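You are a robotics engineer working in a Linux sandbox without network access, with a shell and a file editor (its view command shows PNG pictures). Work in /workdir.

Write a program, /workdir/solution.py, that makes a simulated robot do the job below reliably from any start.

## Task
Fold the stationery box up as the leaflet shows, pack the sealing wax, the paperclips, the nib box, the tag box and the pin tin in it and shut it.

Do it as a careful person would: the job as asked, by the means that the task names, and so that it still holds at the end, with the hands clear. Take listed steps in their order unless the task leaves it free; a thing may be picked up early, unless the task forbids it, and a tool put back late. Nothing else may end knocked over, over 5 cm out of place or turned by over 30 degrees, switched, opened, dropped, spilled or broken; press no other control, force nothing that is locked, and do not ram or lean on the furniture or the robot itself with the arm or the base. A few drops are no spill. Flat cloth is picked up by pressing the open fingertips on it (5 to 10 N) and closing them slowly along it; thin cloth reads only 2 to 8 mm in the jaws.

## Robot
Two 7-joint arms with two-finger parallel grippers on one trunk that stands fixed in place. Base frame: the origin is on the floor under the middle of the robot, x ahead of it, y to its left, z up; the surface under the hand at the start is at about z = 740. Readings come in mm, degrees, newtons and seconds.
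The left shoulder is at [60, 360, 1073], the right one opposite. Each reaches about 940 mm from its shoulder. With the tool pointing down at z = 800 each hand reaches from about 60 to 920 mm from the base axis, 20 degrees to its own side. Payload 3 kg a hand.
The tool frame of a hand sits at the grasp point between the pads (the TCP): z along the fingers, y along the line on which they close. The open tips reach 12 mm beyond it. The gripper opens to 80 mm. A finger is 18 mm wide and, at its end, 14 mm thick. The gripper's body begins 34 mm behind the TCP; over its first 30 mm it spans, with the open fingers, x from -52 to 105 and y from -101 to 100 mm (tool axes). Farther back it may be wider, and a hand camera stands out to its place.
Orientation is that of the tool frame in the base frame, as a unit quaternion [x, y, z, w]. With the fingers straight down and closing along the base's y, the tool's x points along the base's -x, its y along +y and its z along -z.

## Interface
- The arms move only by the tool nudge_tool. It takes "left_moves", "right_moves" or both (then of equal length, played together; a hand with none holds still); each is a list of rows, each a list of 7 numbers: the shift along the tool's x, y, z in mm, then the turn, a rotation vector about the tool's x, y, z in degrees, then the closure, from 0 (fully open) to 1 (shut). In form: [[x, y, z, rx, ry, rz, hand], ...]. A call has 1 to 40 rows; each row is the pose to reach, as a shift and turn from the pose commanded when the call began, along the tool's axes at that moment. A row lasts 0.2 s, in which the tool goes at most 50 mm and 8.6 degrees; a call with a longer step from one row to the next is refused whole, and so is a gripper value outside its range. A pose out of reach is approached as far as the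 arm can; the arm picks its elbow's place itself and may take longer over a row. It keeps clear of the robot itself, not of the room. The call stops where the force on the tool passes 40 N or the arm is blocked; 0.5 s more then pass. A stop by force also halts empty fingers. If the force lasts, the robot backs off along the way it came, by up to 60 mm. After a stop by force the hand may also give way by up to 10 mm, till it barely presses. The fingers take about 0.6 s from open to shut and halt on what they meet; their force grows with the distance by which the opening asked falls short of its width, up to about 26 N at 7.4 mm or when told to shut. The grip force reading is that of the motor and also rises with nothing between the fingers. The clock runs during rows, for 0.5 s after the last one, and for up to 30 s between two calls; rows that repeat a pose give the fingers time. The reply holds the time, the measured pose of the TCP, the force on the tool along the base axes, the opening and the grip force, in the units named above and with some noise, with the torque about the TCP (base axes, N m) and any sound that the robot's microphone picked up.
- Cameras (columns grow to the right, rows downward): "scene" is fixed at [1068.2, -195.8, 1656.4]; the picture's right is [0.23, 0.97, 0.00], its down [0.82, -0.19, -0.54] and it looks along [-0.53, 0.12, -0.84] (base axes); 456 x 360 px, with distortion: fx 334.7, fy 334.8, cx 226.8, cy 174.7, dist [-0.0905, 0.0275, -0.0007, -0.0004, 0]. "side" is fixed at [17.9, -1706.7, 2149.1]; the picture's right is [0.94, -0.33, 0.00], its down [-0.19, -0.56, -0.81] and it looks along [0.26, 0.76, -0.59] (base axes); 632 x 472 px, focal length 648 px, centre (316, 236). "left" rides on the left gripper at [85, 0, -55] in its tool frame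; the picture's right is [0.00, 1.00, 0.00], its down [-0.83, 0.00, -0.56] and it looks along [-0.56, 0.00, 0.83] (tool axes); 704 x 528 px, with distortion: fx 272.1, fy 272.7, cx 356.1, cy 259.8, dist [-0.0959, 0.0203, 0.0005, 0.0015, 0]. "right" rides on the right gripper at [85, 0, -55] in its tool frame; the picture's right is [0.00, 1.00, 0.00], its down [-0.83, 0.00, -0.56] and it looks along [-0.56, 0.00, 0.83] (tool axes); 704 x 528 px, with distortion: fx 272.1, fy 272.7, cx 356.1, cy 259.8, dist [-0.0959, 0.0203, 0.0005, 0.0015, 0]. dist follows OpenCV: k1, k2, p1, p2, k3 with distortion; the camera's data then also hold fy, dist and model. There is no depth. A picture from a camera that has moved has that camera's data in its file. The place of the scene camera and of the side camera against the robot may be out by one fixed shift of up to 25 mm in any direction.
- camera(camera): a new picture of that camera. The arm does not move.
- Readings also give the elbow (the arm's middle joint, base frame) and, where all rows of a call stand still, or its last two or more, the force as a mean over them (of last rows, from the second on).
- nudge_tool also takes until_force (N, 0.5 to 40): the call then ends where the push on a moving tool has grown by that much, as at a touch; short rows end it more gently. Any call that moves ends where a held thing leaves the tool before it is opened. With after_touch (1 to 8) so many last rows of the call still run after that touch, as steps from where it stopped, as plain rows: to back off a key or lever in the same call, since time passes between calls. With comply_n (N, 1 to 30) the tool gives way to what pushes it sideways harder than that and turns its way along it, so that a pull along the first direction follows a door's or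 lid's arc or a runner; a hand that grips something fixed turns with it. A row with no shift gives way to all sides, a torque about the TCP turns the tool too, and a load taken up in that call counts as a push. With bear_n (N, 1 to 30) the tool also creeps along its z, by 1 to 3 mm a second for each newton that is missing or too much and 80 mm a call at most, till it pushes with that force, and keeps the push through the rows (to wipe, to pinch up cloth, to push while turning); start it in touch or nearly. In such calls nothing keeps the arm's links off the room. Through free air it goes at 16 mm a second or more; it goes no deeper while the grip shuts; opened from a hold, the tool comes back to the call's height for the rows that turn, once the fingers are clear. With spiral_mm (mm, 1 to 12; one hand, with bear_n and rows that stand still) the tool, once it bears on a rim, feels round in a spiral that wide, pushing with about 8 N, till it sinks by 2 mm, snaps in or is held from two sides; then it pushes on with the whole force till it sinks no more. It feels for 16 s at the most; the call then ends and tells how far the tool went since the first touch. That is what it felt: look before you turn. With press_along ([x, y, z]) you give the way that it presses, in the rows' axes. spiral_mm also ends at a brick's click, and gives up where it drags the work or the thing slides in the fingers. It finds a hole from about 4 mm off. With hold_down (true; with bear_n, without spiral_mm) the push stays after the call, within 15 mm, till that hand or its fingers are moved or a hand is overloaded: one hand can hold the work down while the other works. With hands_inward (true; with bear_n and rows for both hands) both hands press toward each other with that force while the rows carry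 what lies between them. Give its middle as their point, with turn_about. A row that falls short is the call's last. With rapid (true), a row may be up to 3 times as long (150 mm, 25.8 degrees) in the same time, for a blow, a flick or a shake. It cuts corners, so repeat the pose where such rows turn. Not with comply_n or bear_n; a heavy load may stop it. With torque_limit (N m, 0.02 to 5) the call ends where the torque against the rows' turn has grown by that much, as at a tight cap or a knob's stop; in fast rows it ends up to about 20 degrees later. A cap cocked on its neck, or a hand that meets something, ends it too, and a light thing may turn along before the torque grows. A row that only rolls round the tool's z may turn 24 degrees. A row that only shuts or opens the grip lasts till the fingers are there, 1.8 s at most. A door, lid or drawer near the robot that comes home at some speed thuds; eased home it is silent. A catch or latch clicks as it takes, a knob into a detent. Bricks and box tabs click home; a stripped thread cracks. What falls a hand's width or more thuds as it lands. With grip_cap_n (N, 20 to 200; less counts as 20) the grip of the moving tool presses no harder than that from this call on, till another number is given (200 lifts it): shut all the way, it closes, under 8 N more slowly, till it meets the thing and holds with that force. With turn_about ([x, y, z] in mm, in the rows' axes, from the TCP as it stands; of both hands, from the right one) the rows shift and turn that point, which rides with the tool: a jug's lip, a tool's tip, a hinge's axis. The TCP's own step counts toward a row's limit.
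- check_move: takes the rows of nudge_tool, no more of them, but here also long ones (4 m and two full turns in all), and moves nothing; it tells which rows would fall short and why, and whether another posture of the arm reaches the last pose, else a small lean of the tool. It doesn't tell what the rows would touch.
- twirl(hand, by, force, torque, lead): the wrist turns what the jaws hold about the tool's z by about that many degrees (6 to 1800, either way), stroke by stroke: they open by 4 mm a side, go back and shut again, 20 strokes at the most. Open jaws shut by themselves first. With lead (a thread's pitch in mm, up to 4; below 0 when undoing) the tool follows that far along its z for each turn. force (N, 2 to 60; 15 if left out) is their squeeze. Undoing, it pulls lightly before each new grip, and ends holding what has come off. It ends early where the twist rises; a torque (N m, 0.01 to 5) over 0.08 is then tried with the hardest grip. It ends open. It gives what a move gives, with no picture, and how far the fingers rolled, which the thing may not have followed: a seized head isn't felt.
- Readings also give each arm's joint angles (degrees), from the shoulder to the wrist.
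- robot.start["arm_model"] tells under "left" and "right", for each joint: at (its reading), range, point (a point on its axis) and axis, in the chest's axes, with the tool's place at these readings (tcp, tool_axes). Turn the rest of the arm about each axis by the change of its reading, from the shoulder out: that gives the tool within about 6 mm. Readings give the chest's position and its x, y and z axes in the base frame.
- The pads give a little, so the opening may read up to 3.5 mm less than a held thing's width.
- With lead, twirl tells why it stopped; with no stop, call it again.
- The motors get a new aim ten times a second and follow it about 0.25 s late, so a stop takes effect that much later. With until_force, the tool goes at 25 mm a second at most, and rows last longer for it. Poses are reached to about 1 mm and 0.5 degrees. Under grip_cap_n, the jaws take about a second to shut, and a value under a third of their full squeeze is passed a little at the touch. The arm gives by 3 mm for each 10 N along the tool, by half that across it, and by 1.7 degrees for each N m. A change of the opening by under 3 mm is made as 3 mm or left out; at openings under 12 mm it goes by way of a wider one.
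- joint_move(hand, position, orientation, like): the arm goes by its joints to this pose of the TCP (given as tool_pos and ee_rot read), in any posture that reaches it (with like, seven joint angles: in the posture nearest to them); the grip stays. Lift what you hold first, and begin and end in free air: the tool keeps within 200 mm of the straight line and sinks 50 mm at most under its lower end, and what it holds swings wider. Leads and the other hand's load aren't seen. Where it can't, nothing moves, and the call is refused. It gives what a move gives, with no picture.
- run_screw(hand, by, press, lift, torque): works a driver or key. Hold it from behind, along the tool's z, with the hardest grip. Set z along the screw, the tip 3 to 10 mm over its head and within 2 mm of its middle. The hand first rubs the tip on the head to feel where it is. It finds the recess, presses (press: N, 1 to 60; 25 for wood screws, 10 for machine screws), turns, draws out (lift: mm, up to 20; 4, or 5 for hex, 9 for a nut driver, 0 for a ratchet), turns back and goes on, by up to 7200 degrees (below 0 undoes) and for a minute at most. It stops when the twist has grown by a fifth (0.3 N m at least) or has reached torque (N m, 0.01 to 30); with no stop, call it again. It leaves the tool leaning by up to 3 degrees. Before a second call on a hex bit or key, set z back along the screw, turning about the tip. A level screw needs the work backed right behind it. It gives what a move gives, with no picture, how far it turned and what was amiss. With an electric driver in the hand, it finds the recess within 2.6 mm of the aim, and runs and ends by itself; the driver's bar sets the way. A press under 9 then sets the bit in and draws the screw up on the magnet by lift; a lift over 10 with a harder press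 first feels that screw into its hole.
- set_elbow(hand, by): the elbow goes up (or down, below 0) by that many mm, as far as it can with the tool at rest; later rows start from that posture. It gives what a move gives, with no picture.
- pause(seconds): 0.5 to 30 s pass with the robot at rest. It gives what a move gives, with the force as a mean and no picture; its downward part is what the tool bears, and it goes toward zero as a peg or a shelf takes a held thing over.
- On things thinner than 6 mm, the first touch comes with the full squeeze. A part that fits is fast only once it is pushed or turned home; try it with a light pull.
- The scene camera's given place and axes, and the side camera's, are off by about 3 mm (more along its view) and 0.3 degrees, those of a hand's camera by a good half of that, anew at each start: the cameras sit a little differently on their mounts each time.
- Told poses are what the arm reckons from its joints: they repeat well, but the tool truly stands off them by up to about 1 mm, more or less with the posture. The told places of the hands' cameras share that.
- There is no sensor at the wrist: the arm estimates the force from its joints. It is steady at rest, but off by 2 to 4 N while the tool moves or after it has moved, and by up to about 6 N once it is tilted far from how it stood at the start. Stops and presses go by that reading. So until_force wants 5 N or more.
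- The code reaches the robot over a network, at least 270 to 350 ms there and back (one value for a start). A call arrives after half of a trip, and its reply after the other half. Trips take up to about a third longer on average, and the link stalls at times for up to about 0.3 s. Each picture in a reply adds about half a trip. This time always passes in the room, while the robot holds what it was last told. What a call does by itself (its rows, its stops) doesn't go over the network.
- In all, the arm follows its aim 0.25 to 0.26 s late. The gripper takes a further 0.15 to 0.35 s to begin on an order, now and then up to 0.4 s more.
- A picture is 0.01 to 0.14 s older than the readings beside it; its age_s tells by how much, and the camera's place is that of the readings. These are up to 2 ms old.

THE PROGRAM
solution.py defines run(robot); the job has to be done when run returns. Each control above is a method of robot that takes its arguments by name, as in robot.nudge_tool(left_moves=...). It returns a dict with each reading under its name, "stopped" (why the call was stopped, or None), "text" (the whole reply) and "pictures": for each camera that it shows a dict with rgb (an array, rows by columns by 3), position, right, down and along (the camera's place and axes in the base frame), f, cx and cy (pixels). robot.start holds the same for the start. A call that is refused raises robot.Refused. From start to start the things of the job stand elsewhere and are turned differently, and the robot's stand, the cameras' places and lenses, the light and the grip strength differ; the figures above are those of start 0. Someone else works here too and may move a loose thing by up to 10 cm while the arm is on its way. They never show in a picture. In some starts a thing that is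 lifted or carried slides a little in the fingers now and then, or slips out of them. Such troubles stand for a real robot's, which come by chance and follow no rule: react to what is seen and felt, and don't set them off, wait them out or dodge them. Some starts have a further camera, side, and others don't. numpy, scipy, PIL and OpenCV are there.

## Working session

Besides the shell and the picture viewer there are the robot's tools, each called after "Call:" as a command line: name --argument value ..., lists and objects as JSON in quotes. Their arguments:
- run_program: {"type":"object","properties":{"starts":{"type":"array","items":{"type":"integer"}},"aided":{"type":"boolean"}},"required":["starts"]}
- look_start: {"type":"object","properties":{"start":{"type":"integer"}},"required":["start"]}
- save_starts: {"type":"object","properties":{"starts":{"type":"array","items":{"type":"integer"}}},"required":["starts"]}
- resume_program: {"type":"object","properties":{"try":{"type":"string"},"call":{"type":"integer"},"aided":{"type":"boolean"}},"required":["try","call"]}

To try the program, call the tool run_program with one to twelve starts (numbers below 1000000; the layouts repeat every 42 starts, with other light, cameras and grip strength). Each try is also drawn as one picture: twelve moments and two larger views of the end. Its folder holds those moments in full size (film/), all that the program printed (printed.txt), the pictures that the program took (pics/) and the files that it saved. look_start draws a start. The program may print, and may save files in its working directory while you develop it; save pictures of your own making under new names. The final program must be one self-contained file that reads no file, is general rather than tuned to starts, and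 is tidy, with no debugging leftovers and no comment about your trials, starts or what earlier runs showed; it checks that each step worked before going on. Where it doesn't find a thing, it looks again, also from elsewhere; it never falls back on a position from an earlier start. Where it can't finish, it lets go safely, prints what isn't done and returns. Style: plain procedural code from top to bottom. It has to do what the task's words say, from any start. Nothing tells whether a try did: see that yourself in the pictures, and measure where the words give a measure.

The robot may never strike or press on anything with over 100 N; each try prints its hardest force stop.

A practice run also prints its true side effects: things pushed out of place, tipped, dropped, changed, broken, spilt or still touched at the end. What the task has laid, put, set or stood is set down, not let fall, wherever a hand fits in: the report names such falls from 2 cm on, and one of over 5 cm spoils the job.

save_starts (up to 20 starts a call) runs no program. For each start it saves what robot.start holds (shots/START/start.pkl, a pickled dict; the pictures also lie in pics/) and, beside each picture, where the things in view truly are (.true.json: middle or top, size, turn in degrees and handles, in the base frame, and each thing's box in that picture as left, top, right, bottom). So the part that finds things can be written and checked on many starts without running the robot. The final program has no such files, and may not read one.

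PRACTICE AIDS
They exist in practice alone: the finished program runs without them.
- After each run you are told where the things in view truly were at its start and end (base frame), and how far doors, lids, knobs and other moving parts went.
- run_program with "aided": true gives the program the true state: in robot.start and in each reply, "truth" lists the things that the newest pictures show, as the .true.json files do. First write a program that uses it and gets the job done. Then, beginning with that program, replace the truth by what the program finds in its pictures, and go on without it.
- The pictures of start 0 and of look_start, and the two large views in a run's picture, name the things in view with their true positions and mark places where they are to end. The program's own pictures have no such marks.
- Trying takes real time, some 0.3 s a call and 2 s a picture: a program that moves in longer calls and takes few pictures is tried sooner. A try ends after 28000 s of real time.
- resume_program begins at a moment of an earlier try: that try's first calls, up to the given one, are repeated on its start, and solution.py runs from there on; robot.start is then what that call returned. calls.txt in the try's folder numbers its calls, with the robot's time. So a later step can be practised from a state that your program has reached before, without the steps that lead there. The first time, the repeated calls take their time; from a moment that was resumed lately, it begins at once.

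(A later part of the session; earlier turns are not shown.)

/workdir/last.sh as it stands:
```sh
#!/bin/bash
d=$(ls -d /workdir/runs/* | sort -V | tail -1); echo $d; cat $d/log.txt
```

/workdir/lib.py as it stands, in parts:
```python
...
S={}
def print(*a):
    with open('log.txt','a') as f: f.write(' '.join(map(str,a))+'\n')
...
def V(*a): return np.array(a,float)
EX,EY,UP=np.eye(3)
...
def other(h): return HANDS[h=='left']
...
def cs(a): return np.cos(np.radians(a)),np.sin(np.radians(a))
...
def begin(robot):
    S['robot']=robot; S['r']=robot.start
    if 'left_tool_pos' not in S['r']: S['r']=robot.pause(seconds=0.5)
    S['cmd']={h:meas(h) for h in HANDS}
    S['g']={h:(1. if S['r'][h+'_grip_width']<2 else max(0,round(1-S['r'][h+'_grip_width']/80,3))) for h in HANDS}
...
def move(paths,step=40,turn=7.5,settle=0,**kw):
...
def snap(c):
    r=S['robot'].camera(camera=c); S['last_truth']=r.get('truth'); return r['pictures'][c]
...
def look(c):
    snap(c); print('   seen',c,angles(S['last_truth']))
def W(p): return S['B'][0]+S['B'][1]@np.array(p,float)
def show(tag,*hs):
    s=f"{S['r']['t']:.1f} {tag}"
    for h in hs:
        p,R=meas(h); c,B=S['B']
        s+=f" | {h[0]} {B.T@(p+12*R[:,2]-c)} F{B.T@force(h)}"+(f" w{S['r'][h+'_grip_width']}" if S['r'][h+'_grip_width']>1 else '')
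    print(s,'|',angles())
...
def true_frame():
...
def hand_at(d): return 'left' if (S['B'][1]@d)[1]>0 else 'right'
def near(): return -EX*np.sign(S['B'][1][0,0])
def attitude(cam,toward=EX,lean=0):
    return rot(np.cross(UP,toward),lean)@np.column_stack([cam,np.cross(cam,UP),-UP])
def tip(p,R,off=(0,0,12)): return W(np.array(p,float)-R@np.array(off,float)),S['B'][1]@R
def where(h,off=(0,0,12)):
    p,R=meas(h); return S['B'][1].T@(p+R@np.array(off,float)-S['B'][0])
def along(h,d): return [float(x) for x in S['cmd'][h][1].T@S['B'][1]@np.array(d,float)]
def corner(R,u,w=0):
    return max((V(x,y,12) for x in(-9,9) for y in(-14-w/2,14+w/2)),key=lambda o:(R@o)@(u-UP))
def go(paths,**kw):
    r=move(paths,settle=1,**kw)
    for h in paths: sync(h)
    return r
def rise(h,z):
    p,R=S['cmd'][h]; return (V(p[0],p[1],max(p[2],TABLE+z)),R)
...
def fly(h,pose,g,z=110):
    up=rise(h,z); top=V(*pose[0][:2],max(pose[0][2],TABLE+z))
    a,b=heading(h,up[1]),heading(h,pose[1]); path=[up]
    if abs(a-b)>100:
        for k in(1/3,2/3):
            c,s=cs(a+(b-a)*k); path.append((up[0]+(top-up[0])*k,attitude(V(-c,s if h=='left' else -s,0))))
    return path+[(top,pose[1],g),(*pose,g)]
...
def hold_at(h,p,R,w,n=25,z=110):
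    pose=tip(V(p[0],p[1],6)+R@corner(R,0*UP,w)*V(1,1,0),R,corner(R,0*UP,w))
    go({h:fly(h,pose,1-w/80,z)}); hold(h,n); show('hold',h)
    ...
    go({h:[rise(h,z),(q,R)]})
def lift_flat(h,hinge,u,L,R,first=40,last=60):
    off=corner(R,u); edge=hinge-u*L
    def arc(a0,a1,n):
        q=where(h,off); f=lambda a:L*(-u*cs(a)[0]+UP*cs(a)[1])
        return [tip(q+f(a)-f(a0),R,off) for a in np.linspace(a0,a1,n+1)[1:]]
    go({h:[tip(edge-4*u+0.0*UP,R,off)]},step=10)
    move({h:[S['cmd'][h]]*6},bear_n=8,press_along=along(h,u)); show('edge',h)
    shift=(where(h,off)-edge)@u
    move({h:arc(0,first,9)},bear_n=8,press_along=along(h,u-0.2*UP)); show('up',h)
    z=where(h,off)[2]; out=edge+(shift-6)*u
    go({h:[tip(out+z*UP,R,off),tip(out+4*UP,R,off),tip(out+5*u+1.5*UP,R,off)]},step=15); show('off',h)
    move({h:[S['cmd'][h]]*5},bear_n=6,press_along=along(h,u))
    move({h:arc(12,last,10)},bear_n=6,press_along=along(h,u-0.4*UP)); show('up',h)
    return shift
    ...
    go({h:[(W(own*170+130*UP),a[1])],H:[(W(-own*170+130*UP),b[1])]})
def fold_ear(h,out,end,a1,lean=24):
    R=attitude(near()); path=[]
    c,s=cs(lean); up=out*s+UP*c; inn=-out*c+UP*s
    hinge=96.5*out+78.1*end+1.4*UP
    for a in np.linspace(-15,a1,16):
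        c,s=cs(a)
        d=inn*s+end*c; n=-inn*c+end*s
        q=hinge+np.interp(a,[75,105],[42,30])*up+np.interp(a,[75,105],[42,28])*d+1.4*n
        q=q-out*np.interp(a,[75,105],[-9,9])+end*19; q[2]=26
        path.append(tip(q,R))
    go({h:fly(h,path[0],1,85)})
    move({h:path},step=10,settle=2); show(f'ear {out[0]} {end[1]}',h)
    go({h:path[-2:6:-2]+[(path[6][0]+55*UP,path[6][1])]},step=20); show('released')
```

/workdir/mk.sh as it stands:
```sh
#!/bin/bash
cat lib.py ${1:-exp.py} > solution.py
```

```bash
cd /workdir
cat >> lib.py <<'E'
def check(paths):
    args={}
    n=max(len(v) for v in paths.values())
    for h,v in paths.items():
        p0,R0=S['cmd'][h]; v=v+[v[-1]]*(n-len(v))
        args[h+'_moves']=[[*map(float,R0.T@(p-p0)),*map(float,Rot.from_matrix(R0.T@R).as_rotvec(degrees=True)),float(g)] for p,R,g in v]
    return S['robot'].check_move(**args)['text']
E
cat > exp.py <<'E'
import re
def run(robot):
    begin(robot); true_frame()
    out=near(); u=-out; h=hand_at(out); H=other(h)
    own=EY if hand_at(EY)==h else -EY
    first=True
    for name,RH,w in (('Y camaway',attitude(u,-own,15),0),('Y camaway0',attitude(u,-own,0),0),('Y camaway leanaway',attitude(u,u,12),0),('X',attitude(-own,-own,15),60),('X0',attitude(-own,-own,0),60)):
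        go({H:fly(H,tip(60*u-150*own+120*UP,RH),1-w/80)})
        for wname,R in (('camout',attitude(out,own,15)),('camout0',attitude(out,own,0)),('camout leanout',attitude(out,out,12))):
            go({h:fly(h,tip(-160*u+100*own+120*UP,R),1)})
            res=[]
            for yw in(30,60):
                xs=np.arange(-170,22,5.)
                t=check({H:[(*tip(30*u-52*own+4*UP,RH),1-w/80)],h:[(*tip(x*u+yw*own+36*UP,R),1) for x in xs]})
                if first: print(t); first=False
                m=re.search(r'rows? (\d+)',t)
                res.append(xs[int(m.group(1))-1] if m else None)
            print(name,'/',wname,res)
E
./mk.sh
```

```text
(no output)
```

Call:
run_program --starts '[0]' --aided true

```text
start 0: the program ran to its end; ended at 59 s after 50 calls; force stops 0; side effects: none; picture: runs/017_start0/film.png
truly, at the start (base frame, mm): stationery box middle [556.0, -35.0, 741.0], turned -8.0 degrees; sealing wax middle [571.0, -381.0, 749.0], turned -118.0 degrees; stationery box inside top [556.0, -33.0, 743.0], turned -8.0 degrees; paperclips middle [728.0, -227.0, 750.0], turned -100.0 degrees; nib box middle [554.0, 385.0, 749.0], turned 87.0 degrees; tag box middle [782.0, 302.0, 749.0], turned -51.0 degrees; pin tin middle [695.0, -416.0, 750.0], turned -120.0 degrees; stationery box lid middle [586.0, 169.0, 741.0], turned to 0.0 degrees (shut 90.0, open 0.0); stationery box back wall middle [571.0, 70.0, 741.0], turned to -0.0 degrees (shut 90.0, open 0.0); stationery box left lid wing middle [477.0, 188.0, 741.0], turned to 0.0 degrees (shut 90.0, open 0.0); stationery box left back ear middle [452.0, 87.0, 741.0], turned to 0.0 degrees (shut 90.0, open 0.0); stationery box inner wall middle [532.0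, -193.0, 741.0], turned to 0.0 degrees (shut 90.0, open 0.0); stationery box lid flap middle [599.0, 264.0, 741.0], turned to 0.0 degrees (shut 90.0, open 0.0); stationery box wall top middle [536.0, -166.0, 741.0], turned to -0.0 degrees (shut 90.0, open 0.0); stationery box right lid wing middle [695.0, 156.0, 741.0], turned to 0.0 degrees (shut 90.0, open 0.0); stationery box right back ear middle [690.0, 52.0, 741.0], turned to 0.0 degrees (shut 90.0, open 0.0)
truly, at the end (base frame, mm): stationery box middle [556.0, -35.0, 741.0], turned -8.0 degrees; sealing wax middle [571.0, -381.0, 749.0], turned -118.0 degrees; stationery box inside top [556.0, -33.0, 743.0], turned -8.0 degrees; paperclips middle [728.0, -227.0, 750.0], turned -100.0 degrees; nib box middle [554.0, 385.0, 749.0], turned 87.0 degrees; tag box middle [782.0, 302.0, 749.0], turned -51.0 degrees; pin tin middle [695.0, -416.0, 750.0], turned -120.0 degrees; stationery box left back ear middle [452.0, 87.0, 741.0], turned to 0.0 degrees (shut 90.0, open 0.0); stationery box inner wall middle [532.0, -193.0, 741.0], turned to 0.0 degrees (shut 90.0, open 0.0); stationery box wall top middle [536.0, -166.0, 741.0], turned to -0.0 degrees (shut 90.0, open 0.0); stationery box right front ear middle [659.0, -158.0, 741.0], turned to -0.0 degrees (shut 90.0, open 0.0); stationery box front wall middle [540.0, -139.0, 741.0], turned to -0.0 degrees (shut 90.0, open 0.0); stationery box left side middle [436.0, -17.0, 741.0], turned to 0.0 degrees (shut 90.0, open 0.0); stationery box left lid wing middle [477.0, 188.0, 741.0], turned to 0.0 degrees (shut 90.0, open 0.0); stationery box right side middle [675.0, -52.0, 741.0], turned to 0.0 degrees (shut 90.0, open 0.0); stationery box back wall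 middle [571.0, 70.0, 741.0], turned to -0.0 degrees (shut 90.0, open 0.0)
truly, parts that move: stationery box lid turns from 90 (shut) to 0 (open) degrees: 0 at the start, 0 to 0 on the way, 0 at the end; stationery box back wall turns from 90 (shut) to 0 (open) degrees: -0 at the start, -0 to -0 on the way, -0 at the end; stationery box left lid wing turns from 90 (shut) to 0 (open) degrees: 0 at the start, 0 to 0 on the way, 0 at the end; stationery box left back ear turns from 90 (shut) to 0 (open) degrees: 0 at the start, 0 to 0 on the way, 0 at the end; stationery box inner wall turns from 90 (shut) to 0 (open) degrees: 0 at the start, 0 to 0 on the way, 0 at the end; stationery box lid flap turns from 90 (shut) to 0 (open) degrees: 0 at the start, 0 to 0 on the way, 0 at the end; stationery box wall top turns from 90 (shut) to 0 (open) degrees: -0 at the start, -0 to -0 on the way, -0 at the end; stationery box right lid wing turns from 90 (shut) to 0 (open) degrees: 0 at the start, 0 to 0 on the way, 0 at the end
```

```bash
cd /workdir && ./last.sh
```

```text
/workdir/runs/017_start0
left hand would fall short: row 15, 16, 17, 18, 19, 20, 21, 22, 23, 24, 25, 26, 27, 28, 29, 30, 31, 32, 33, 34, 35, 36, 37, 38, 39 (row 15: the arm would meet the other arm; short by 3.0 mm and 0.0 degrees; another posture of the arm reaches the last pose)
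Y camaway / camout [np.float64(-100.0), None]
Y camaway / camout0 [np.float64(-105.0), None]
Y camaway / camout leanout [np.float64(-65.0), None]
Y camaway0 / camout [np.float64(-120.0), np.float64(10.0)]
Y camaway0 / camout0 [np.float64(-130.0), np.float64(-90.0)]
Y camaway0 / camout leanout [np.float64(-90.0), None]
Y camaway leanaway / camout [np.float64(-55.0), None]
Y camaway leanaway / camout0 [np.float64(-105.0), np.float64(-55.0)]
Y camaway leanaway / camout leanout [np.float64(-60.0), np.float64(-5.0)]
X / camout [np.float64(-95.0), None]
X / camout0 [np.float64(-130.0), None]
X / camout leanout [np.float64(-90.0), None]
X0 / camout [np.float64(-130.0), np.float64(-110.0)]
X0 / camout0 [np.float64(-155.0), np.float64(-115.0)]
X0 / camout leanout [np.float64(-115.0), np.float64(-80.0)]
```

```bash
cd /workdir && python3 - <<'E'
s=open('lib.py').read()
a=s.index('def lift_flat'); b=s.index('def fold_ear')
s=s[:a]+'''def lift_flat(h,hinge,u,L,R,last=70,n=7):
    off=corner(R,u); edge=hinge-u*L
    go({h:[tip(edge-4*u+0.0*UP,R,off)]},step=10)
    move({h:[S['cmd'][h]]*6},bear_n=n,press_along=along(h,u),hold_down=True); show('edge',h)
    f=lambda a:L*(-u*cs(a)[0]+UP*cs(a)[1])
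    for a in range(0,last,10):
        q=where(h,off)
        move({h:[tip(q+f(b)-f(a),R,off) for b in np.linspace(a,a+10,4)[1:]]},bear_n=n,press_along=along(h,-f(a+5)/L),hold_down=True)
        if a%20==0: show(f'up {a+10}',h)
def regrip(h,hinge,u,R):
    off=corner(R,u); q=where(h,off)
    go({h:[tip(q+4*UP-6*u,R,off),tip(q-36*u+4*UP,R,off),tip(hinge-52*u+14*UP,R,off)]},step=12); show('off',h)
def push_over(h,hinge,u,r,R,a0,a1):
    off=corner(R,u); path=[]
    for a in np.linspace(a0,a1,int((a1-a0)/10)+2):
        c,s=cs(a)
        path.append(tip(hinge+1.4*UP+r*(-u*c+UP*s)+1.4*(-u*s-UP*c),R,off))
    move({h:path},step=10,settle=2); show(f'over {a1}',h)
    go({h:[tip(hinge-5*u+r*0.8*UP,R,off),tip(hinge-30*u+(r+10)*UP,R,off)]},step=15); show('released')
def part(h,H,own):
    a,b=rise(h,130),rise(H,130)
    go({h:[a,(W(own*170+130*UP),a[1])],H:[b,(W(-own*170+130*UP),b[1])]})
def fold_side(out,a1=128):
    u=-out; h=hand_at(out); H=other(h)
    own=EY if hand_at(EY)==h else -EY
    R=attitude(near(),own,15); hinge=96.5*out+68*own
    hold_at(H,35*u-58*own,attitude(u,-own,20),0)
    go({h:fly(h,tip(hinge-55*u+12*UP,R,corner(R,u)),1)})
    snap(h); true_frame()
    lift_flat(h,hinge,u,48.5,R); true_frame(); regrip(h,hinge,u,R)
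    push_over(h,hinge,u,38,R,35,a1)
    part(h,H,own)
'''+s[b:]
s=s.replace("pose=tip(V(p[0],p[1],6)+R@corner(R,0*UP,w)*V(1,1,0),R,corner(R,0*UP,w))","pose=tip(V(p[0],p[1],6)+R@(corner(R,0*UP,w)-12*UP)*V(1,1,0),R,corner(R,0*UP,w))")
open('lib.py','w').write(s)
E
cat > exp.py <<'E'
def run(robot):
    begin(robot); true_frame()
    fold_side(near()); fold_side(-near()); look('scene')
    for end in(-EY,EY):
        h=hand_at(end); H=other(h)
        hold_at(H,-end*155,attitude(-end,-end,15),70,22)
        for out in(near(),-near()):
            snap(h); true_frame(); fold_ear(h,out,end,150); look(h)
        part(h,H,end)
    look('left'); look('right'); look('scene')
E
./mk.sh
```

```text
(no output)
```

Call:
run_program --starts '[0]' --aided true

```text
start 0: the program ran to its end; ended at 144 s after 64 calls; force stops 1, the hardest at 40 N; side effects: none; picture: runs/018_start0/film.png
truly, at the start (base frame, mm): stationery box middle [556.0, -35.0, 741.0], turned -8.0 degrees; sealing wax middle [571.0, -381.0, 749.0], turned -118.0 degrees; stationery box inside top [556.0, -33.0, 743.0], turned -8.0 degrees; paperclips middle [728.0, -227.0, 750.0], turned -100.0 degrees; nib box middle [554.0, 385.0, 749.0], turned 87.0 degrees; tag box middle [782.0, 302.0, 749.0], turned -51.0 degrees; pin tin middle [695.0, -416.0, 750.0], turned -120.0 degrees; stationery box lid middle [586.0, 169.0, 741.0], turned to 0.0 degrees (shut 90.0, open 0.0); stationery box back wall middle [571.0, 70.0, 741.0], turned to -0.0 degrees (shut 90.0, open 0.0); stationery box left lid wing middle [477.0, 188.0, 741.0], turned to 0.0 degrees (shut 90.0, open 0.0); stationery box left back ear middle [452.0, 87.0, 741.0], turned to 0.0 degrees (shut 90.0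, open 0.0); stationery box inner wall middle [532.0, -193.0, 741.0], turned to 0.0 degrees (shut 90.0, open 0.0); stationery box lid flap middle [599.0, 264.0, 741.0], turned to 0.0 degrees (shut 90.0, open 0.0); stationery box wall top middle [536.0, -166.0, 741.0], turned to -0.0 degrees (shut 90.0, open 0.0); stationery box right lid wing middle [695.0, 156.0, 741.0], turned to 0.0 degrees (shut 90.0, open 0.0); stationery box right back ear middle [690.0, 52.0, 741.0], turned to 0.0 degrees (shut 90.0, open 0.0)
truly, at the end (base frame, mm): stationery box middle [559.0, -35.0, 742.0], turned -11.0 degrees; sealing wax middle [571.0, -381.0, 749.0], turned -118.0 degrees; stationery box inside top [559.0, -34.0, 743.0], turned -11.0 degrees; paperclips middle [728.0, -227.0, 750.0], turned -100.0 degrees; nib box middle [554.0, 385.0, 749.0], turned 87.0 degrees; tag box middle [782.0, 302.0, 749.0], turned -51.0 degrees; pin tin middle [695.0, -416.0, 750.0], turned -120.0 degrees; stationery box inner wall middle [528.0, -192.0, 742.0], turned to 0.2 degrees (shut 90.0, open 0.0); stationery box wall top middle [533.0, -166.0, 742.0], turned to -0.0 degrees (shut 90.0, open 0.0); stationery box lid middle [597.0, 167.0, 741.0], turned to 0.0 degrees (shut 90.0, open 0.0); stationery box front wall middle [539.0, -139.0, 742.0], turned to -0.1 degrees (shut 90.0, open 0.0); stationery box back wall middle [578.0, 69.0, 742.0], turned to 0.0 degrees (shut 90.0, open 0.0); stationery box right lid wing middle [706.0, 150.0, 742.0], turned to 0.1 degrees (shut 90.0, open 0.0); stationery box left lid wing middle [489.0, 191.0, 742.0], turned to 0.1 degrees (shut 90.0, open 0.0); stationery box left front ear middle [420.0, -118.0, 747.0], turned to -0.1 degrees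 (shut 90.0, open 0.0); stationery box right front ear middle [656.0, -163.0, 746.0], turned to 0.7 degrees (shut 90.0, open 0.0)
truly, parts that move: stationery box lid turns from 90 (shut) to 0 (open) degrees: 0 at the start, -0.1 to 0 on the way, 0 at the end; stationery box back wall turns from 90 (shut) to 0 (open) degrees: -0 at the start, -1.1 to 2.3 on the way, 0 at the end; stationery box left lid wing turns from 90 (shut) to 0 (open) degrees: 0 at the start, 0 to 0.1 on the way, 0.1 at the end; stationery box left back ear turns from 90 (shut) to 0 (open) degrees: 0 at the start, 0 to 1.4 on the way, 1.3 at the end; stationery box inner wall turns from 90 (shut) to 0 (open) degrees: 0 at the start, 0 to 0.2 on the way, 0.2 at the end; stationery box lid flap turns from 90 (shut) to 0 (open) degrees: 0 at the start, 0 to 0 on the way, 0 at the end; stationery box wall top turns from 90 (shut) to 0 (open) degrees: -0 at the start, -0.1 to -0 on the way, -0 at the end; stationery box right lid wing turns from 90 (shut) to 0 (open) degrees: 0 at the start, 0 to 0.1 on the way, 0.1 at the end
```

```bash
cd /workdir && ./last.sh; tail -2 runs/018_start0/calls.txt | cut -c1-150
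```

```text
/workdir/runs/018_start0
9.1 hold | r [35.5 -57.4 4.9] F[-6.0 -3.9 24.5] | @556,-35,-8
16.4 edge | l [-152.4 54.9 3.7] F[-6.6 2.1 1.7] | @556,-35,-8
17.9 up 10 | l [-150.7 55.5 10.5] F[-3.5 2.8 -2.2] | @557,-34,-9 ls=8
20.9 up 30 | l [-143.8 56.0 25.0] F[-8.0 4.3 -2.1] | @559,-35,-9,tilt1 bw=-1 fw=1 ls=23 rfe=1
23.9 up 50 | l [-127.2 54.8 38.3] F[-0.4 0.0 0.5] | @560,-35,-9 fw=1 ls=12 rfe=1
26.9 up 70 | l [-107.1 54.8 39.1] F[-1.2 0.3 0.4] | @560,-35,-9 fw=1 ls=12 rfe=1
29.6 off | l [-155.8 54.1 13.8] F[0.8 0.0 1.3] | @560,-35,-9 fw=1 ls=12 rfe=1
33.5 over 128 | l [-84.0 54.1 36.3] F[0.1 0.6 -0.8] | @560,-35,-9 fw=1 ls=12 rfe=1
35.6 released | @560,-35,-9 fw=1 ls=12 rfe=1
42.9 hold | l [-33.7 57.9 4.7] F[-5.4 -0.3 25.0] | @559,-35,-9 fw=1 ls=12
55.2 edge | r [154.5 -55.2 3.9] F[5.5 -0.4 2.5] | @560,-35,-10 fw=1 ls=12 rfe=1
56.7 up 10 | r [152.4 -55.3 10.4] F[5.2 0.4 -2.3] | @560,-35,-10 fw=1 ls=12 rfe=1 rs=7
59.7 up 30 | r [146.4 -57.9 26.3] F[11.9 -4.5 -3.6] | @558,-36,-11,tilt2 bw=2 fw=1 lbe=1 ls=12 rbe=1 rfe=1 rs=20
   ! 61.5 ['stopped in row 3 (left hand): the force on the tool passed its limit at 40 N (the readings are from after the stop)']
63.0 up 50 | r [130.4 -57.5 32.4] F[2.4 0.2 -0.9] | @558,-35,-11 lbe=1 ls=12 rbe=1 rfe=1 rs=8
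66.0 up 70 | r [104.3 -56.7 22.7] F[2.7 -0.7 -1.6] | @558,-35,-11 lbe=1 ls=12 rfe=1 rs=8
69.2 off | r [155.0 -54.7 13.9] F[1.7 0.0 -1.6] | @558,-35,-11 lbe=1 ls=12 rbe=1 rfe=1 rs=8
73.2 over 128 | r [83.7 -54.5 36.4] F[2.3 -0.7 -0.2] | @559,-35,-11 lbe=1 ls=12 rfe=1 rs=8
75.3 released | @559,-35,-11 lbe=1 ls=12 rbe=1 rfe=1 rs=8
   seen scene @558,-35,-11 rfe=1
85.3 hold | l [1.0 155.1 4.7] F[-6.5 1.4 20.9] w69.4 | @559,-35,-11 lbe=1 rbe=1
93.2 ear -1.0 -1.0 | r [-86.3 -74.0 26.1] F[1.6 -0.9 0.7] | @559,-35,-11 ls=12
95.7 released | @559,-35,-11 lbe=1 rbe=1
   seen right @559,-35,-11 lbe=1 rbe=1
104.4 ear 1.0 -1.0 | r [85.4 -73.6 25.4] F[1.0 -0.2 0.0] | @559,-35,-11 rfe=1 rs=8
107.0 released | @559,-35,-11 lbe=1 rbe=1 rfe=1
   seen right @559,-35,-11 lbe=1 rbe=1 rfe=1
116.5 hold | r [0.0 -154.9 5.2] F[-4.2 -3.4 22.9] w70.1 | @559,-35,-11 rfe=1
125.8 ear -1.0 1.0 | l [-85.6 73.7 25.6] F[0.7 0.5 0.6] | @559,-35,-11 lbe=1 ls=12 rfe=1
128.3 released | @559,-35,-11 lbe=1 rfe=1
   seen left @559,-35,-11 lbe=1 rfe=1
136.9 ear 1.0 1.0 | l [86.0 73.0 25.9] F[0.7 0.5 1.9] | @559,-35,-11 rbe=1 rfe=1 rs=8
139.5 released | @559,-35,-11 rbe=1 rfe=1 rs=8
   seen left @559,-35,-11 rbe=1 rfe=1 rs=8
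   seen left @559,-35,-11 rfe=1
   seen right @559,-35,-11 rfe=1
   seen scene @559,-35,-11 rfe=1
63 143.2 s camera
64 143.7 s camera
```

```bash
cd /workdir
python3 - <<'E'
s=open('lib.py').read()
s=s.replace("""hinge=96.5*out+68*own
    hold_at(H,35*u-58*own,attitude(u,-own,20),0)""","""hinge=96.5*out+54*own
    hold_at(H,25*u-72*own,attitude(u,own,1),80)""")
open('lib.py','w').write(s)
E
./mk.sh
```

```text
(no output)
```

Call:
run_program --starts '[0]' --aided true

```text
start 0: the program ran to its end; ended at 142 s after 64 calls; force stops 1, the hardest at 40 N; side effects: none; picture: runs/019_start0/film.png
truly, at the start (base frame, mm): stationery box middle [556.0, -35.0, 741.0], turned -8.0 degrees; sealing wax middle [571.0, -381.0, 749.0], turned -118.0 degrees; stationery box inside top [556.0, -33.0, 743.0], turned -8.0 degrees; paperclips middle [728.0, -227.0, 750.0], turned -100.0 degrees; nib box middle [554.0, 385.0, 749.0], turned 87.0 degrees; tag box middle [782.0, 302.0, 749.0], turned -51.0 degrees; pin tin middle [695.0, -416.0, 750.0], turned -120.0 degrees; stationery box lid middle [586.0, 169.0, 741.0], turned to 0.0 degrees (shut 90.0, open 0.0); stationery box back wall middle [571.0, 70.0, 741.0], turned to -0.0 degrees (shut 90.0, open 0.0); stationery box left lid wing middle [477.0, 188.0, 741.0], turned to 0.0 degrees (shut 90.0, open 0.0); stationery box left back ear middle [452.0, 87.0, 741.0], turned to 0.0 degrees (shut 90.0, open 0.0); stationery box inner wall middle [532.0, -193.0, 741.0], turned to 0.0 degrees (shut 90.0, open 0.0); stationery box lid flap middle [599.0, 264.0, 741.0], turned to 0.0 degrees (shut 90.0, open 0.0); stationery box wall top middle [536.0, -166.0, 741.0], turned to -0.0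 degrees (shut 90.0, open 0.0); stationery box right lid wing middle [695.0, 156.0, 741.0], turned to 0.0 degrees (shut 90.0, open 0.0); stationery box right back ear middle [690.0, 52.0, 741.0], turned to 0.0 degrees (shut 90.0, open 0.0)
truly, at the end (base frame, mm): stationery box middle [575.0, -35.0, 742.0], turned -9.0 degrees; sealing wax middle [571.0, -381.0, 749.0], turned -118.0 degrees; stationery box inside top [575.0, -34.0, 743.0], turned -9.0 degrees; paperclips middle [728.0, -227.0, 750.0], turned -100.0 degrees; nib box middle [554.0, 385.0, 749.0], turned 87.0 degrees; tag box middle [782.0, 302.0, 749.0], turned -51.0 degrees; pin tin middle [695.0, -416.0, 750.0], turned -120.0 degrees; stationery box inner wall middle [551.0, -194.0, 741.0], turned to 0.1 degrees (shut 90.0, open 0.0); stationery box wall top middle [555.0, -167.0, 742.0], turned to -0.1 degrees (shut 90.0, open 0.0); stationery box lid middle [606.0, 169.0, 741.0], turned to 0.0 degrees (shut 90.0, open 0.0); stationery box front wall middle [559.0, -140.0, 742.0], turned to 0.0 degrees (shut 90.0, open 0.0); stationery box right front ear middle [644.0, -138.0, 775.0], turned to 64.1 degrees (shut 90.0, open 0.0); stationery box back wall middle [591.0, 69.0, 742.0], turned to -0.0 degrees (shut 90.0, open 0.0); stationery box right back ear middle [671.0, 40.0, 774.0], turned to 67.7 degrees (shut 90.0, open 0.0); stationery box left lid wing middle [497.0, 188.0, 742.0], turned to 0.1 degrees (shut 90.0, open 0.0); stationery box left front ear middle [440.0, -124.0, 742.0], turned to 0.1 degrees (shut 90.0, open 0.0)
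truly, parts that move: stationery box lid turns from 90 (shut) to 0 (open) degrees: 0 at the start, 0 to 0 on the way, 0 at the end; stationery box back wall turns from 90 (shut) to 0 (open) degrees: -0 at the start, -0 to -0 on the way, -0 at the end; stationery box left lid wing turns from 90 (shut) to 0 (open) degrees: 0 at the start, 0 to 0.1 on the way, 0.1 at the end; stationery box left back ear turns from 90 (shut) to 0 (open) degrees: 0 at the start, 0 to 0 on the way, 0 at the end; stationery box inner wall turns from 90 (shut) to 0 (open) degrees: 0 at the start, 0 to 0.1 on the way, 0.1 at the end; stationery box lid flap turns from 90 (shut) to 0 (open) degrees: 0 at the start, 0 to 0 on the way, 0 at the end; stationery box wall top turns from 90 (shut) to 0 (open) degrees: -0 at the start, -0.1 to 0.3 on the way, -0.1 at the end; stationery box right lid wing turns from 90 (shut) to 0 (open) degrees: 0 at the start, 0 to 0.1 on the way, 0.1 at the end
```

```bash
cd /workdir && ./last.sh; tail -2 runs/019_start0/calls.txt | cut -c1-150
```

```text
/workdir/runs/019_start0
8.9 hold | r [25.8 -70.9 3.1] F[-4.8 -5.7 23.8] w79.4 | @556,-34,-8
16.4 edge | l [-152.5 41.0 3.5] F[-6.6 2.2 4.4] | @557,-34,-8
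17.9 up 10 | l [-150.9 41.7 9.5] F[-5.0 2.4 -1.7] | @558,-34,-8 ls=7
   ! 19.3 ['stopped in row 3 (right hand): the force on the tool passed its limit at 40 N (the readings are from after the stop)']
20.8 up 30 | l [-140.0 42.2 18.5] F[-0.8 1.0 0.0] | @560,-34,-9
23.9 up 50 | l [-120.3 41.8 24.9] F[-1.0 0.6 0.3] | @560,-34,-9
26.9 up 70 | l [-99.5 42.2 24.4] F[-1.8 0.4 0.8] | @560,-34,-9
29.4 off | l [-156.2 40.3 14.9] F[-0.3 1.1 0.4] | @560,-34,-9
33.4 over 128 | l [-83.3 40.4 35.6] F[-0.1 0.4 -0.3] | @560,-34,-9
35.5 released | @560,-34,-9
42.9 hold | l [-23.7 70.6 2.8] F[-7.8 4.6 25.8] w79.4 | @560,-35,-9
54.6 edge | r [153.3 -40.6 4.0] F[4.9 0.0 1.1] | @561,-35,-9
56.1 up 10 | r [151.9 -41.5 10.8] F[8.7 1.2 -2.5] | @560,-35,-9 rs=8
59.2 up 30 | r [146.6 -42.3 26.4] F[8.7 -0.7 -1.7] | @560,-35,-9 rs=27
62.3 up 50 | r [135.1 -42.3 40.7] F[8.6 -1.7 1.1] | @560,-36,-9 rs=49
65.3 up 70 | r [120.0 -42.0 49.5] F[8.6 -2.1 3.8] | @560,-36,-9 rs=71
68.0 off | r [154.0 -39.0 14.4] F[2.1 -0.8 -0.6] | @560,-36,-9 rs=34
71.9 over 128 | r [84.6 -41.2 37.2] F[5.4 -0.8 2.3] | @560,-36,-9 rs=124
74.0 released | @560,-36,-9 rs=64
   seen scene @560,-35,-9
84.0 hold | l [0.3 155.9 4.9] F[-7.1 -0.1 22.2] w70.1 | @560,-35,-9
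91.6 ear -1.0 -1.0 | r [-86.1 -72.9 25.7] F[1.5 -0.1 0.2] | @560,-35,-9
94.2 released | @560,-35,-9
   seen right @560,-35,-9
102.7 ear 1.0 -1.0 | r [85.7 -73.4 26.9] F[2.9 -1.4 0.8] | @570,-32,-7 rfe=123 rs=72
105.2 released | @570,-32,-7 rfe=64
   seen right @570,-32,-7 rfe=64
114.7 hold | r [0.5 -154.9 5.4] F[-2.5 -3.6 21.5] w69.4 | @569,-33,-7 rfe=64
124.2 ear -1.0 1.0 | l [-85.9 74.3 26.1] F[2.3 1.0 1.2] | @569,-33,-7 rfe=64
126.7 released | @569,-33,-7 rfe=64
   seen left @569,-33,-7 rfe=64
135.3 ear 1.0 1.0 | l [85.8 73.4 26.4] F[-1.2 2.3 0.8] | @575,-36,-9 rbe=129 rfe=64 rs=68
138.0 released | @575,-36,-9 rbe=68 rfe=64
   seen left @575,-36,-9 rbe=68 rfe=64
   seen left @575,-35,-9 rbe=68 rfe=64
   seen right @575,-35,-9 rbe=68 rfe=64
   seen scene @575,-35,-9 rbe=68 rfe=64
63 141.4 s camera
64 142.0 s camera
```

```bash
cd /workdir && python3 - <<'E'
s=open('lib.py').read()
s=s.replace("hold_at(H,25*u-72*own,attitude(u,own,1),80)","hold_at(H,25*u-72*own,attitude(u,own,1),80,18)")
s=s.replace("if a%20==0: show(f'up {a+10}',h)","if a%20==0: show(f'up {a+10}',h,other(h))")
s=s.replace("show('edge',h)","show('edge',h,other(h))")
open('lib.py','w').write(s)
E
./mk.sh
```

```text
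(no output)
```

Call:
run_program --starts '[0]' --aided true

```text
start 0: the program ran to its end; ended at 144 s after 64 calls; force stops 1, the hardest at 40 N; side effects: none; picture: runs/020_start0/film.png
truly, at the start (base frame, mm): stationery box middle [556.0, -35.0, 741.0], turned -8.0 degrees; sealing wax middle [571.0, -381.0, 749.0], turned -118.0 degrees; stationery box inside top [556.0, -33.0, 743.0], turned -8.0 degrees; paperclips middle [728.0, -227.0, 750.0], turned -100.0 degrees; nib box middle [554.0, 385.0, 749.0], turned 87.0 degrees; tag box middle [782.0, 302.0, 749.0], turned -51.0 degrees; pin tin middle [695.0, -416.0, 750.0], turned -120.0 degrees; stationery box lid middle [586.0, 169.0, 741.0], turned to 0.0 degrees (shut 90.0, open 0.0); stationery box back wall middle [571.0, 70.0, 741.0], turned to -0.0 degrees (shut 90.0, open 0.0); stationery box left lid wing middle [477.0, 188.0, 741.0], turned to 0.0 degrees (shut 90.0, open 0.0); stationery box left back ear middle [452.0, 87.0, 741.0], turned to 0.0 degrees (shut 90.0, open 0.0); stationery box inner wall middle [532.0, -193.0, 741.0], turned to 0.0 degrees (shut 90.0, open 0.0); stationery box lid flap middle [599.0, 264.0, 741.0], turned to 0.0 degrees (shut 90.0, open 0.0); stationery box wall top middle [536.0, -166.0, 741.0], turned to -0.0 degrees (shut 90.0, open 0.0); stationery box right lid wing middle [695.0, 156.0, 741.0], turned to 0.0 degrees (shut 90.0, open 0.0); stationery box right back ear middle [690.0, 52.0, 741.0], turned to 0.0 degrees (shut 90.0, open 0.0)
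truly, at the end (base frame, mm): stationery box middle [561.0, -36.0, 742.0], turned -9.0 degrees; sealing wax middle [571.0, -381.0, 749.0], turned -118.0 degrees; stationery box inside top [561.0, -34.0, 743.0], turned -9.0 degrees; paperclips middle [728.0, -227.0, 750.0], turned -100.0 degrees; nib box middle [554.0, 385.0, 749.0], turned 87.0 degrees; tag box middle [782.0, 302.0, 749.0], turned -51.0 degrees; pin tin middle [695.0, -416.0, 750.0], turned -120.0 degrees; stationery box inner wall middle [535.0, -194.0, 741.0], turned to 0.1 degrees (shut 90.0, open 0.0); stationery box wall top middle [540.0, -167.0, 742.0], turned to -0.1 degrees (shut 90.0, open 0.0); stationery box lid middle [594.0, 168.0, 741.0], turned to 0.0 degrees (shut 90.0, open 0.0); stationery box front wall middle [544.0, -140.0, 742.0], turned to -0.0 degrees (shut 90.0, open 0.0); stationery box back wall middle [578.0, 68.0, 742.0], turned to 0.0 degrees (shut 90.0, open 0.0); stationery box right lid wing middle [703.0, 153.0, 742.0], turned to 0.0 degrees (shut 90.0, open 0.0); stationery box left lid wing middle [485.0, 188.0, 742.0], turned to 0.1 degrees (shut 90.0, open 0.0); stationery box left front ear middle [425.0, -123.0, 742.0], turned to 0.2 degrees (shut 90.0, open 0.0); stationery box right front ear middle [663.0, -161.0, 742.0], turned to 0.2 degrees (shut 90.0, open 0.0)
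truly, parts that move: stationery box lid turns from 90 (shut) to 0 (open) degrees: 0 at the start, 0 to 0 on the way, 0 at the end; stationery box back wall turns from 90 (shut) to 0 (open) degrees: -0 at the start, -0.2 to -0 on the way, 0 at the end; stationery box left lid wing turns from 90 (shut) to 0 (open) degrees: 0 at the start, 0 to 0.1 on the way, 0.1 at the end; stationery box left back ear turns from 90 (shut) to 0 (open) degrees: 0 at the start, 0 to 0 on the way, 0 at the end; stationery box inner wall turns from 90 (shut) to 0 (open) degrees: 0 at the start, 0 to 0.1 on the way, 0.1 at the end; stationery box lid flap turns from 90 (shut) to 0 (open) degrees: 0 at the start, 0 to 0 on the way, 0 at the end; stationery box wall top turns from 90 (shut) to 0 (open) degrees: -0 at the start, -0.1 to 0.1 on the way, -0.1 at the end; stationery box right lid wing turns from 90 (shut) to 0 (open) degrees: 0 at the start, 0 to 0 on the way, 0 at the end
```

```bash
cd /workdir && ./last.sh; tail -2 runs/020_start0/calls.txt | cut -c1-150
```

```text
/workdir/runs/020_start0
8.9 hold | r [25.7 -71.0 3.2] F[-4.7 -3.8 17.6] w79.4 | @556,-34,-8
16.4 edge | l [-152.3 40.6 3.7] F[-6.1 2.2 2.1] | r [26.7 -71.4 3.4] F[-2.1 -4.2 18.7] w79.4 | @557,-34,-8
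17.9 up 10 | l [-150.9 40.9 10.5] F[-4.6 3.4 -2.5] | r [27.2 -71.1 3.2] F[-0.2 -4.5 18.6] w79.4 | @558,-34,-8 ls=8
   ! 19.6 ['stopped in row 3 (right hand): the force on the tool passed its limit at 40 N (the readings are from after the stop)']
21.1 up 30 | l [-139.2 40.7 21.3] F[0.1 -0.8 0.2] | r [29.1 -71.5 3.5] F[-0.2 -0.1 -0.4] w80.0 | @560,-35,-9
24.2 up 50 | l [-118.5 40.7 26.3] F[-1.2 0.7 0.6] | r [29.1 -71.4 3.5] F[0.1 -0.1 0.2] w80.0 | @561,-35,-9
27.2 up 70 | l [-97.6 41.5 26.8] F[-0.4 1.1 -0.1] | r [29.1 -71.4 3.5] F[0.3 0.3 0.2] w80.0 | @561,-35,-9
29.6 off | l [-156.3 40.4 14.8] F[1.5 -0.6 1.5] | @561,-35,-9
33.5 over 128 | l [-83.0 40.6 35.8] F[-0.9 0.7 0.1] | @561,-35,-9
35.6 released | @561,-35,-9
42.9 hold | l [-23.6 71.7 2.8] F[-3.2 4.8 17.4] w79.4 | @561,-35,-9
54.6 edge | r [154.6 -41.0 4.1] F[4.6 -1.2 0.7] | l [-24.4 71.6 2.9] F[-2.8 2.7 17.0] w79.4 | @562,-35,-9
56.1 up 10 | r [152.4 -41.5 10.7] F[7.0 -0.1 -2.6] | l [-24.3 71.2 2.6] F[-3.1 2.4 17.5] w79.4 | @561,-36,-9 rs=8
59.2 up 30 | r [138.6 -40.7 24.8] F[2.4 -0.0 -0.2] | l [-24.4 71.0 2.7] F[-2.8 1.9 17.1] w79.4 | @561,-36,-9
62.3 up 50 | r [114.4 -40.4 28.4] F[1.8 -0.5 -0.7] | l [-24.3 70.9 2.7] F[-2.4 1.8 16.7] w79.4 | @561,-36,-9
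65.3 up 70 | r [88.6 -40.5 19.7] F[3.0 -0.4 -0.2] | l [-24.3 70.9 2.7] F[-2.3 1.9 16.8] w79.4 | @561,-36,-9
68.0 off | r [155.6 -41.1 13.3] F[1.9 -0.7 -0.6] | @561,-36,-9
71.9 over 128 | r [83.0 -40.0 35.5] F[2.9 -0.0 -0.2] | @561,-36,-9
74.0 released | @561,-36,-9
   seen scene @561,-36,-9
84.0 hold | l [0.2 154.6 4.9] F[-7.4 0.8 21.6] w70.1 | @561,-36,-9
91.6 ear -1.0 -1.0 | r [-86.5 -73.3 26.2] F[1.6 -0.0 0.2] | @561,-36,-9
94.2 released | @561,-36,-9
   seen right @561,-36,-9
103.6 ear 1.0 -1.0 | r [85.3 -73.2 25.9] F[2.5 -0.6 0.9] | @561,-36,-9
106.1 released | @561,-36,-9
   seen right @561,-36,-9
116.4 hold | r [-1.1 -154.6 5.5] F[-3.3 -1.4 21.5] w70.1 | @561,-36,-9
125.7 ear -1.0 1.0 | l [-85.7 73.4 26.5] F[1.2 1.0 1.2] | @561,-36,-9
128.2 released | @561,-36,-9
   seen left @561,-36,-9
136.8 ear 1.0 1.0 | l [85.3 74.0 26.4] F[0.4 0.1 1.5] | @561,-36,-9
139.2 released | @561,-36,-9
   seen left @561,-36,-9
   seen left @561,-36,-9
   seen right @561,-36,-9
   seen scene @561,-36,-9
63 142.8 s camera
64 143.3 s camera
```

```bash
cd /workdir && python3 - <<'E'
s=open('lib.py').read()
a=s.index('def lift_flat'); b=s.index('def regrip')
s=s[:a]+'''def lift_flat(h,hinge,u,L,R,last=70,pre=3.5):
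    off=corner(R,u); edge=hinge-u*L
    go({h:[tip(edge-5*u+0.0*UP,R,off)]},step=10)
    move({h:[tip(edge+10*u,R,off)]},step=1.5,until_force=6); show('edge',h,other(h))
    q=where(h,off)*V(1,1,0); print('   shift',(q-edge)@u,'z',where(h,off)[2])
    f=lambda a:-u*cs(a)[0]+UP*cs(a)[1]
    path=[tip(q+L*u+(L-pre)*f(a),R,off) for a in [0,*np.arange(0,last+1,5)]]
    move({h:path},settle=1); show(f'up {last}',h,other(h))
'''+s[b:]
s=s.replace("80,18)","80,22)")
open('lib.py','w').write(s)
E
./mk.sh
```

```text
(no output)
```

Call:
run_program --starts '[0]' --aided true

```text
start 0: the program ran to its end; ended at 129 s after 52 calls; force stops 0; side effects: none; picture: runs/021_start0/film.png
truly, at the start (base frame, mm): stationery box middle [556.0, -35.0, 741.0], turned -8.0 degrees; sealing wax middle [571.0, -381.0, 749.0], turned -118.0 degrees; stationery box inside top [556.0, -33.0, 743.0], turned -8.0 degrees; paperclips middle [728.0, -227.0, 750.0], turned -100.0 degrees; nib box middle [554.0, 385.0, 749.0], turned 87.0 degrees; tag box middle [782.0, 302.0, 749.0], turned -51.0 degrees; pin tin middle [695.0, -416.0, 750.0], turned -120.0 degrees; stationery box lid middle [586.0, 169.0, 741.0], turned to 0.0 degrees (shut 90.0, open 0.0); stationery box back wall middle [571.0, 70.0, 741.0], turned to -0.0 degrees (shut 90.0, open 0.0); stationery box left lid wing middle [477.0, 188.0, 741.0], turned to 0.0 degrees (shut 90.0, open 0.0); stationery box left back ear middle [452.0, 87.0, 741.0], turned to 0.0 degrees (shut 90.0, open 0.0); stationery box inner wall middle [532.0, -193.0, 741.0], turned to 0.0 degrees (shut 90.0, open 0.0); stationery box lid flap middle [599.0, 264.0, 741.0], turned to 0.0 degrees (shut 90.0,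 open 0.0); stationery box wall top middle [536.0, -166.0, 741.0], turned to -0.0 degrees (shut 90.0, open 0.0); stationery box right lid wing middle [695.0, 156.0, 741.0], turned to 0.0 degrees (shut 90.0, open 0.0); stationery box right back ear middle [690.0, 52.0, 741.0], turned to 0.0 degrees (shut 90.0, open 0.0)
truly, at the end (base frame, mm): stationery box middle [556.0, -35.0, 742.0], turned -9.0 degrees; sealing wax middle [571.0, -381.0, 749.0], turned -118.0 degrees; stationery box inside top [557.0, -34.0, 743.0], turned -9.0 degrees; paperclips middle [728.0, -227.0, 750.0], turned -100.0 degrees; nib box middle [554.0, 385.0, 749.0], turned 87.0 degrees; tag box middle [782.0, 302.0, 749.0], turned -51.0 degrees; pin tin middle [695.0, -416.0, 750.0], turned -120.0 degrees; stationery box inner wall middle [532.0, -193.0, 741.0], turned to 0.1 degrees (shut 90.0, open 0.0); stationery box wall top middle [536.0, -167.0, 742.0], turned to -0.1 degrees (shut 90.0, open 0.0); stationery box lid middle [587.0, 169.0, 741.0], turned to 0.0 degrees (shut 90.0, open 0.0); stationery box front wall middle [540.0, -140.0, 742.0], turned to -0.0 degrees (shut 90.0, open 0.0); stationery box back wall middle [572.0, 69.0, 742.0], turned to 0.0 degrees (shut 90.0, open 0.0); stationery box right lid wing middle [697.0, 155.0, 742.0], turned to 0.0 degrees (shut 90.0, open 0.0); stationery box left lid wing middle [479.0, 188.0, 742.0], turned to 0.1 degrees (shut 90.0, open 0.0); stationery box right front ear middle [659.0, -160.0, 746.0], turned to -0.0 degrees (shut 90.0, open 0.0); stationery box left front ear middle [421.0, -123.0, 742.0], turned to -0.0 degrees (shut 90.0, open 0.0)
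truly, parts that move: stationery box lid turns from 90 (shut) to 0 (open) degrees: 0 at the start, 0 to 0 on the way, 0 at the end; stationery box back wall turns from 90 (shut) to 0 (open) degrees: -0 at the start, -0 to -0 on the way, 0 at the end; stationery box left lid wing turns from 90 (shut) to 0 (open) degrees: 0 at the start, 0 to 0.1 on the way, 0.1 at the end; stationery box left back ear turns from 90 (shut) to 0 (open) degrees: 0 at the start, 0 to 0 on the way, 0 at the end; stationery box inner wall turns from 90 (shut) to 0 (open) degrees: 0 at the start, 0 to 0.1 on the way, 0.1 at the end; stationery box lid flap turns from 90 (shut) to 0 (open) degrees: 0 at the start, 0 to 0 on the way, 0 at the end; stationery box wall top turns from 90 (shut) to 0 (open) degrees: -0 at the start, -0.1 to -0 on the way, -0.1 at the end; stationery box right lid wing turns from 90 (shut) to 0 (open) degrees: 0 at the start, 0 to 0 on the way, 0 at the end
```

```bash
cd /workdir && ./last.sh; tail -2 runs/021_start0/calls.txt | cut -c1-150
```

```text
/workdir/runs/021_start0
8.9 hold | r [25.7 -71.1 3.2] F[-6.1 -5.1 22.4] w79.4 | @556,-34,-8
   ! 15.9 ['stopped in row 3 (left hand): the force on the tool changed by as much as was asked']
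15.9 edge | l [-157.4 40.5 3.8] F[0.4 0.6 0.4] | r [26.2 -71.7 3.2] F[-3.4 -4.9 21.8] w79.4 | @556,-34,-8
   shift -3.421698589584935 z 0.2011729759615264
20.2 up 70 | l [-124.3 40.8 45.1] F[0.3 0.7 0.3] | r [26.3 -71.6 3.2] F[-3.3 -4.7 21.7] w79.4 | @556,-34,-8 ls=1
22.7 off | l [-157.2 40.0 16.7] F[0.3 1.0 2.0] | @556,-34,-8 ls=1
26.6 over 128 | l [-83.1 41.1 36.2] F[-1.3 0.6 1.6] | @556,-34,-8 ls=1
28.7 released | @556,-34,-8 ls=1
35.9 hold | l [-23.0 70.8 2.7] F[-5.6 3.0 21.0] w79.7 | @557,-35,-8 ls=1
   ! 47.5 ['stopped in row 7 (right hand): the force on the tool changed by as much as was asked']
47.5 edge | r [153.5 -40.6 4.1] F[3.4 -0.5 0.1] | l [-23.4 71.5 2.7] F[-3.7 2.9 22.2] w79.7 | @557,-35,-8 ls=1
   shift 0.4663772584042647 z 0.4000395805264816
51.9 up 70 | r [120.5 -40.4 45.4] F[2.5 0.1 -0.8] | l [-23.5 70.8 2.8] F[-6.0 3.3 21.3] w79.7 | @556,-35,-9 ls=1 rs=10
54.4 off | r [156.8 -40.0 16.4] F[2.6 0.7 -1.1] | @556,-35,-9 ls=1 rs=10
58.3 over 128 | r [84.2 -40.3 36.6] F[2.0 -0.5 0.1] | @557,-35,-9 ls=1 rs=10
60.4 released | @557,-35,-9 ls=1 rs=10
   seen scene @556,-35,-9
70.4 hold | l [0.6 154.4 5.0] F[-6.7 1.7 21.5] w70.1 | @556,-35,-9
78.0 ear -1.0 -1.0 | r [-86.1 -73.9 26.0] F[1.4 -1.4 -0.6] | @557,-35,-9 ls=1
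80.6 released | @557,-35,-9
   seen right @557,-35,-9
89.2 ear 1.0 -1.0 | r [85.7 -73.1 25.4] F[1.7 -1.2 -0.2] | @557,-35,-9 rs=10
91.8 released | @557,-35,-9
   seen right @557,-35,-9
101.1 hold | r [-0.0 -154.8 5.3] F[-4.7 -1.3 22.9] w70.1 | @556,-35,-9
110.7 ear -1.0 1.0 | l [-85.6 73.1 26.1] F[1.3 1.2 0.3] | @556,-35,-9 ls=1
113.2 released | @556,-35,-9
   seen left @556,-35,-9
121.9 ear 1.0 1.0 | l [85.9 73.4 26.0] F[-0.2 0.8 1.1] | @556,-35,-9 rs=10
124.7 released | @556,-35,-9 rs=10
   seen left @556,-35,-9 rs=10
   seen left @556,-35,-9
   seen right @556,-35,-9
   seen scene @556,-35,-9
51 128.2 s camera
52 128.7 s camera
```

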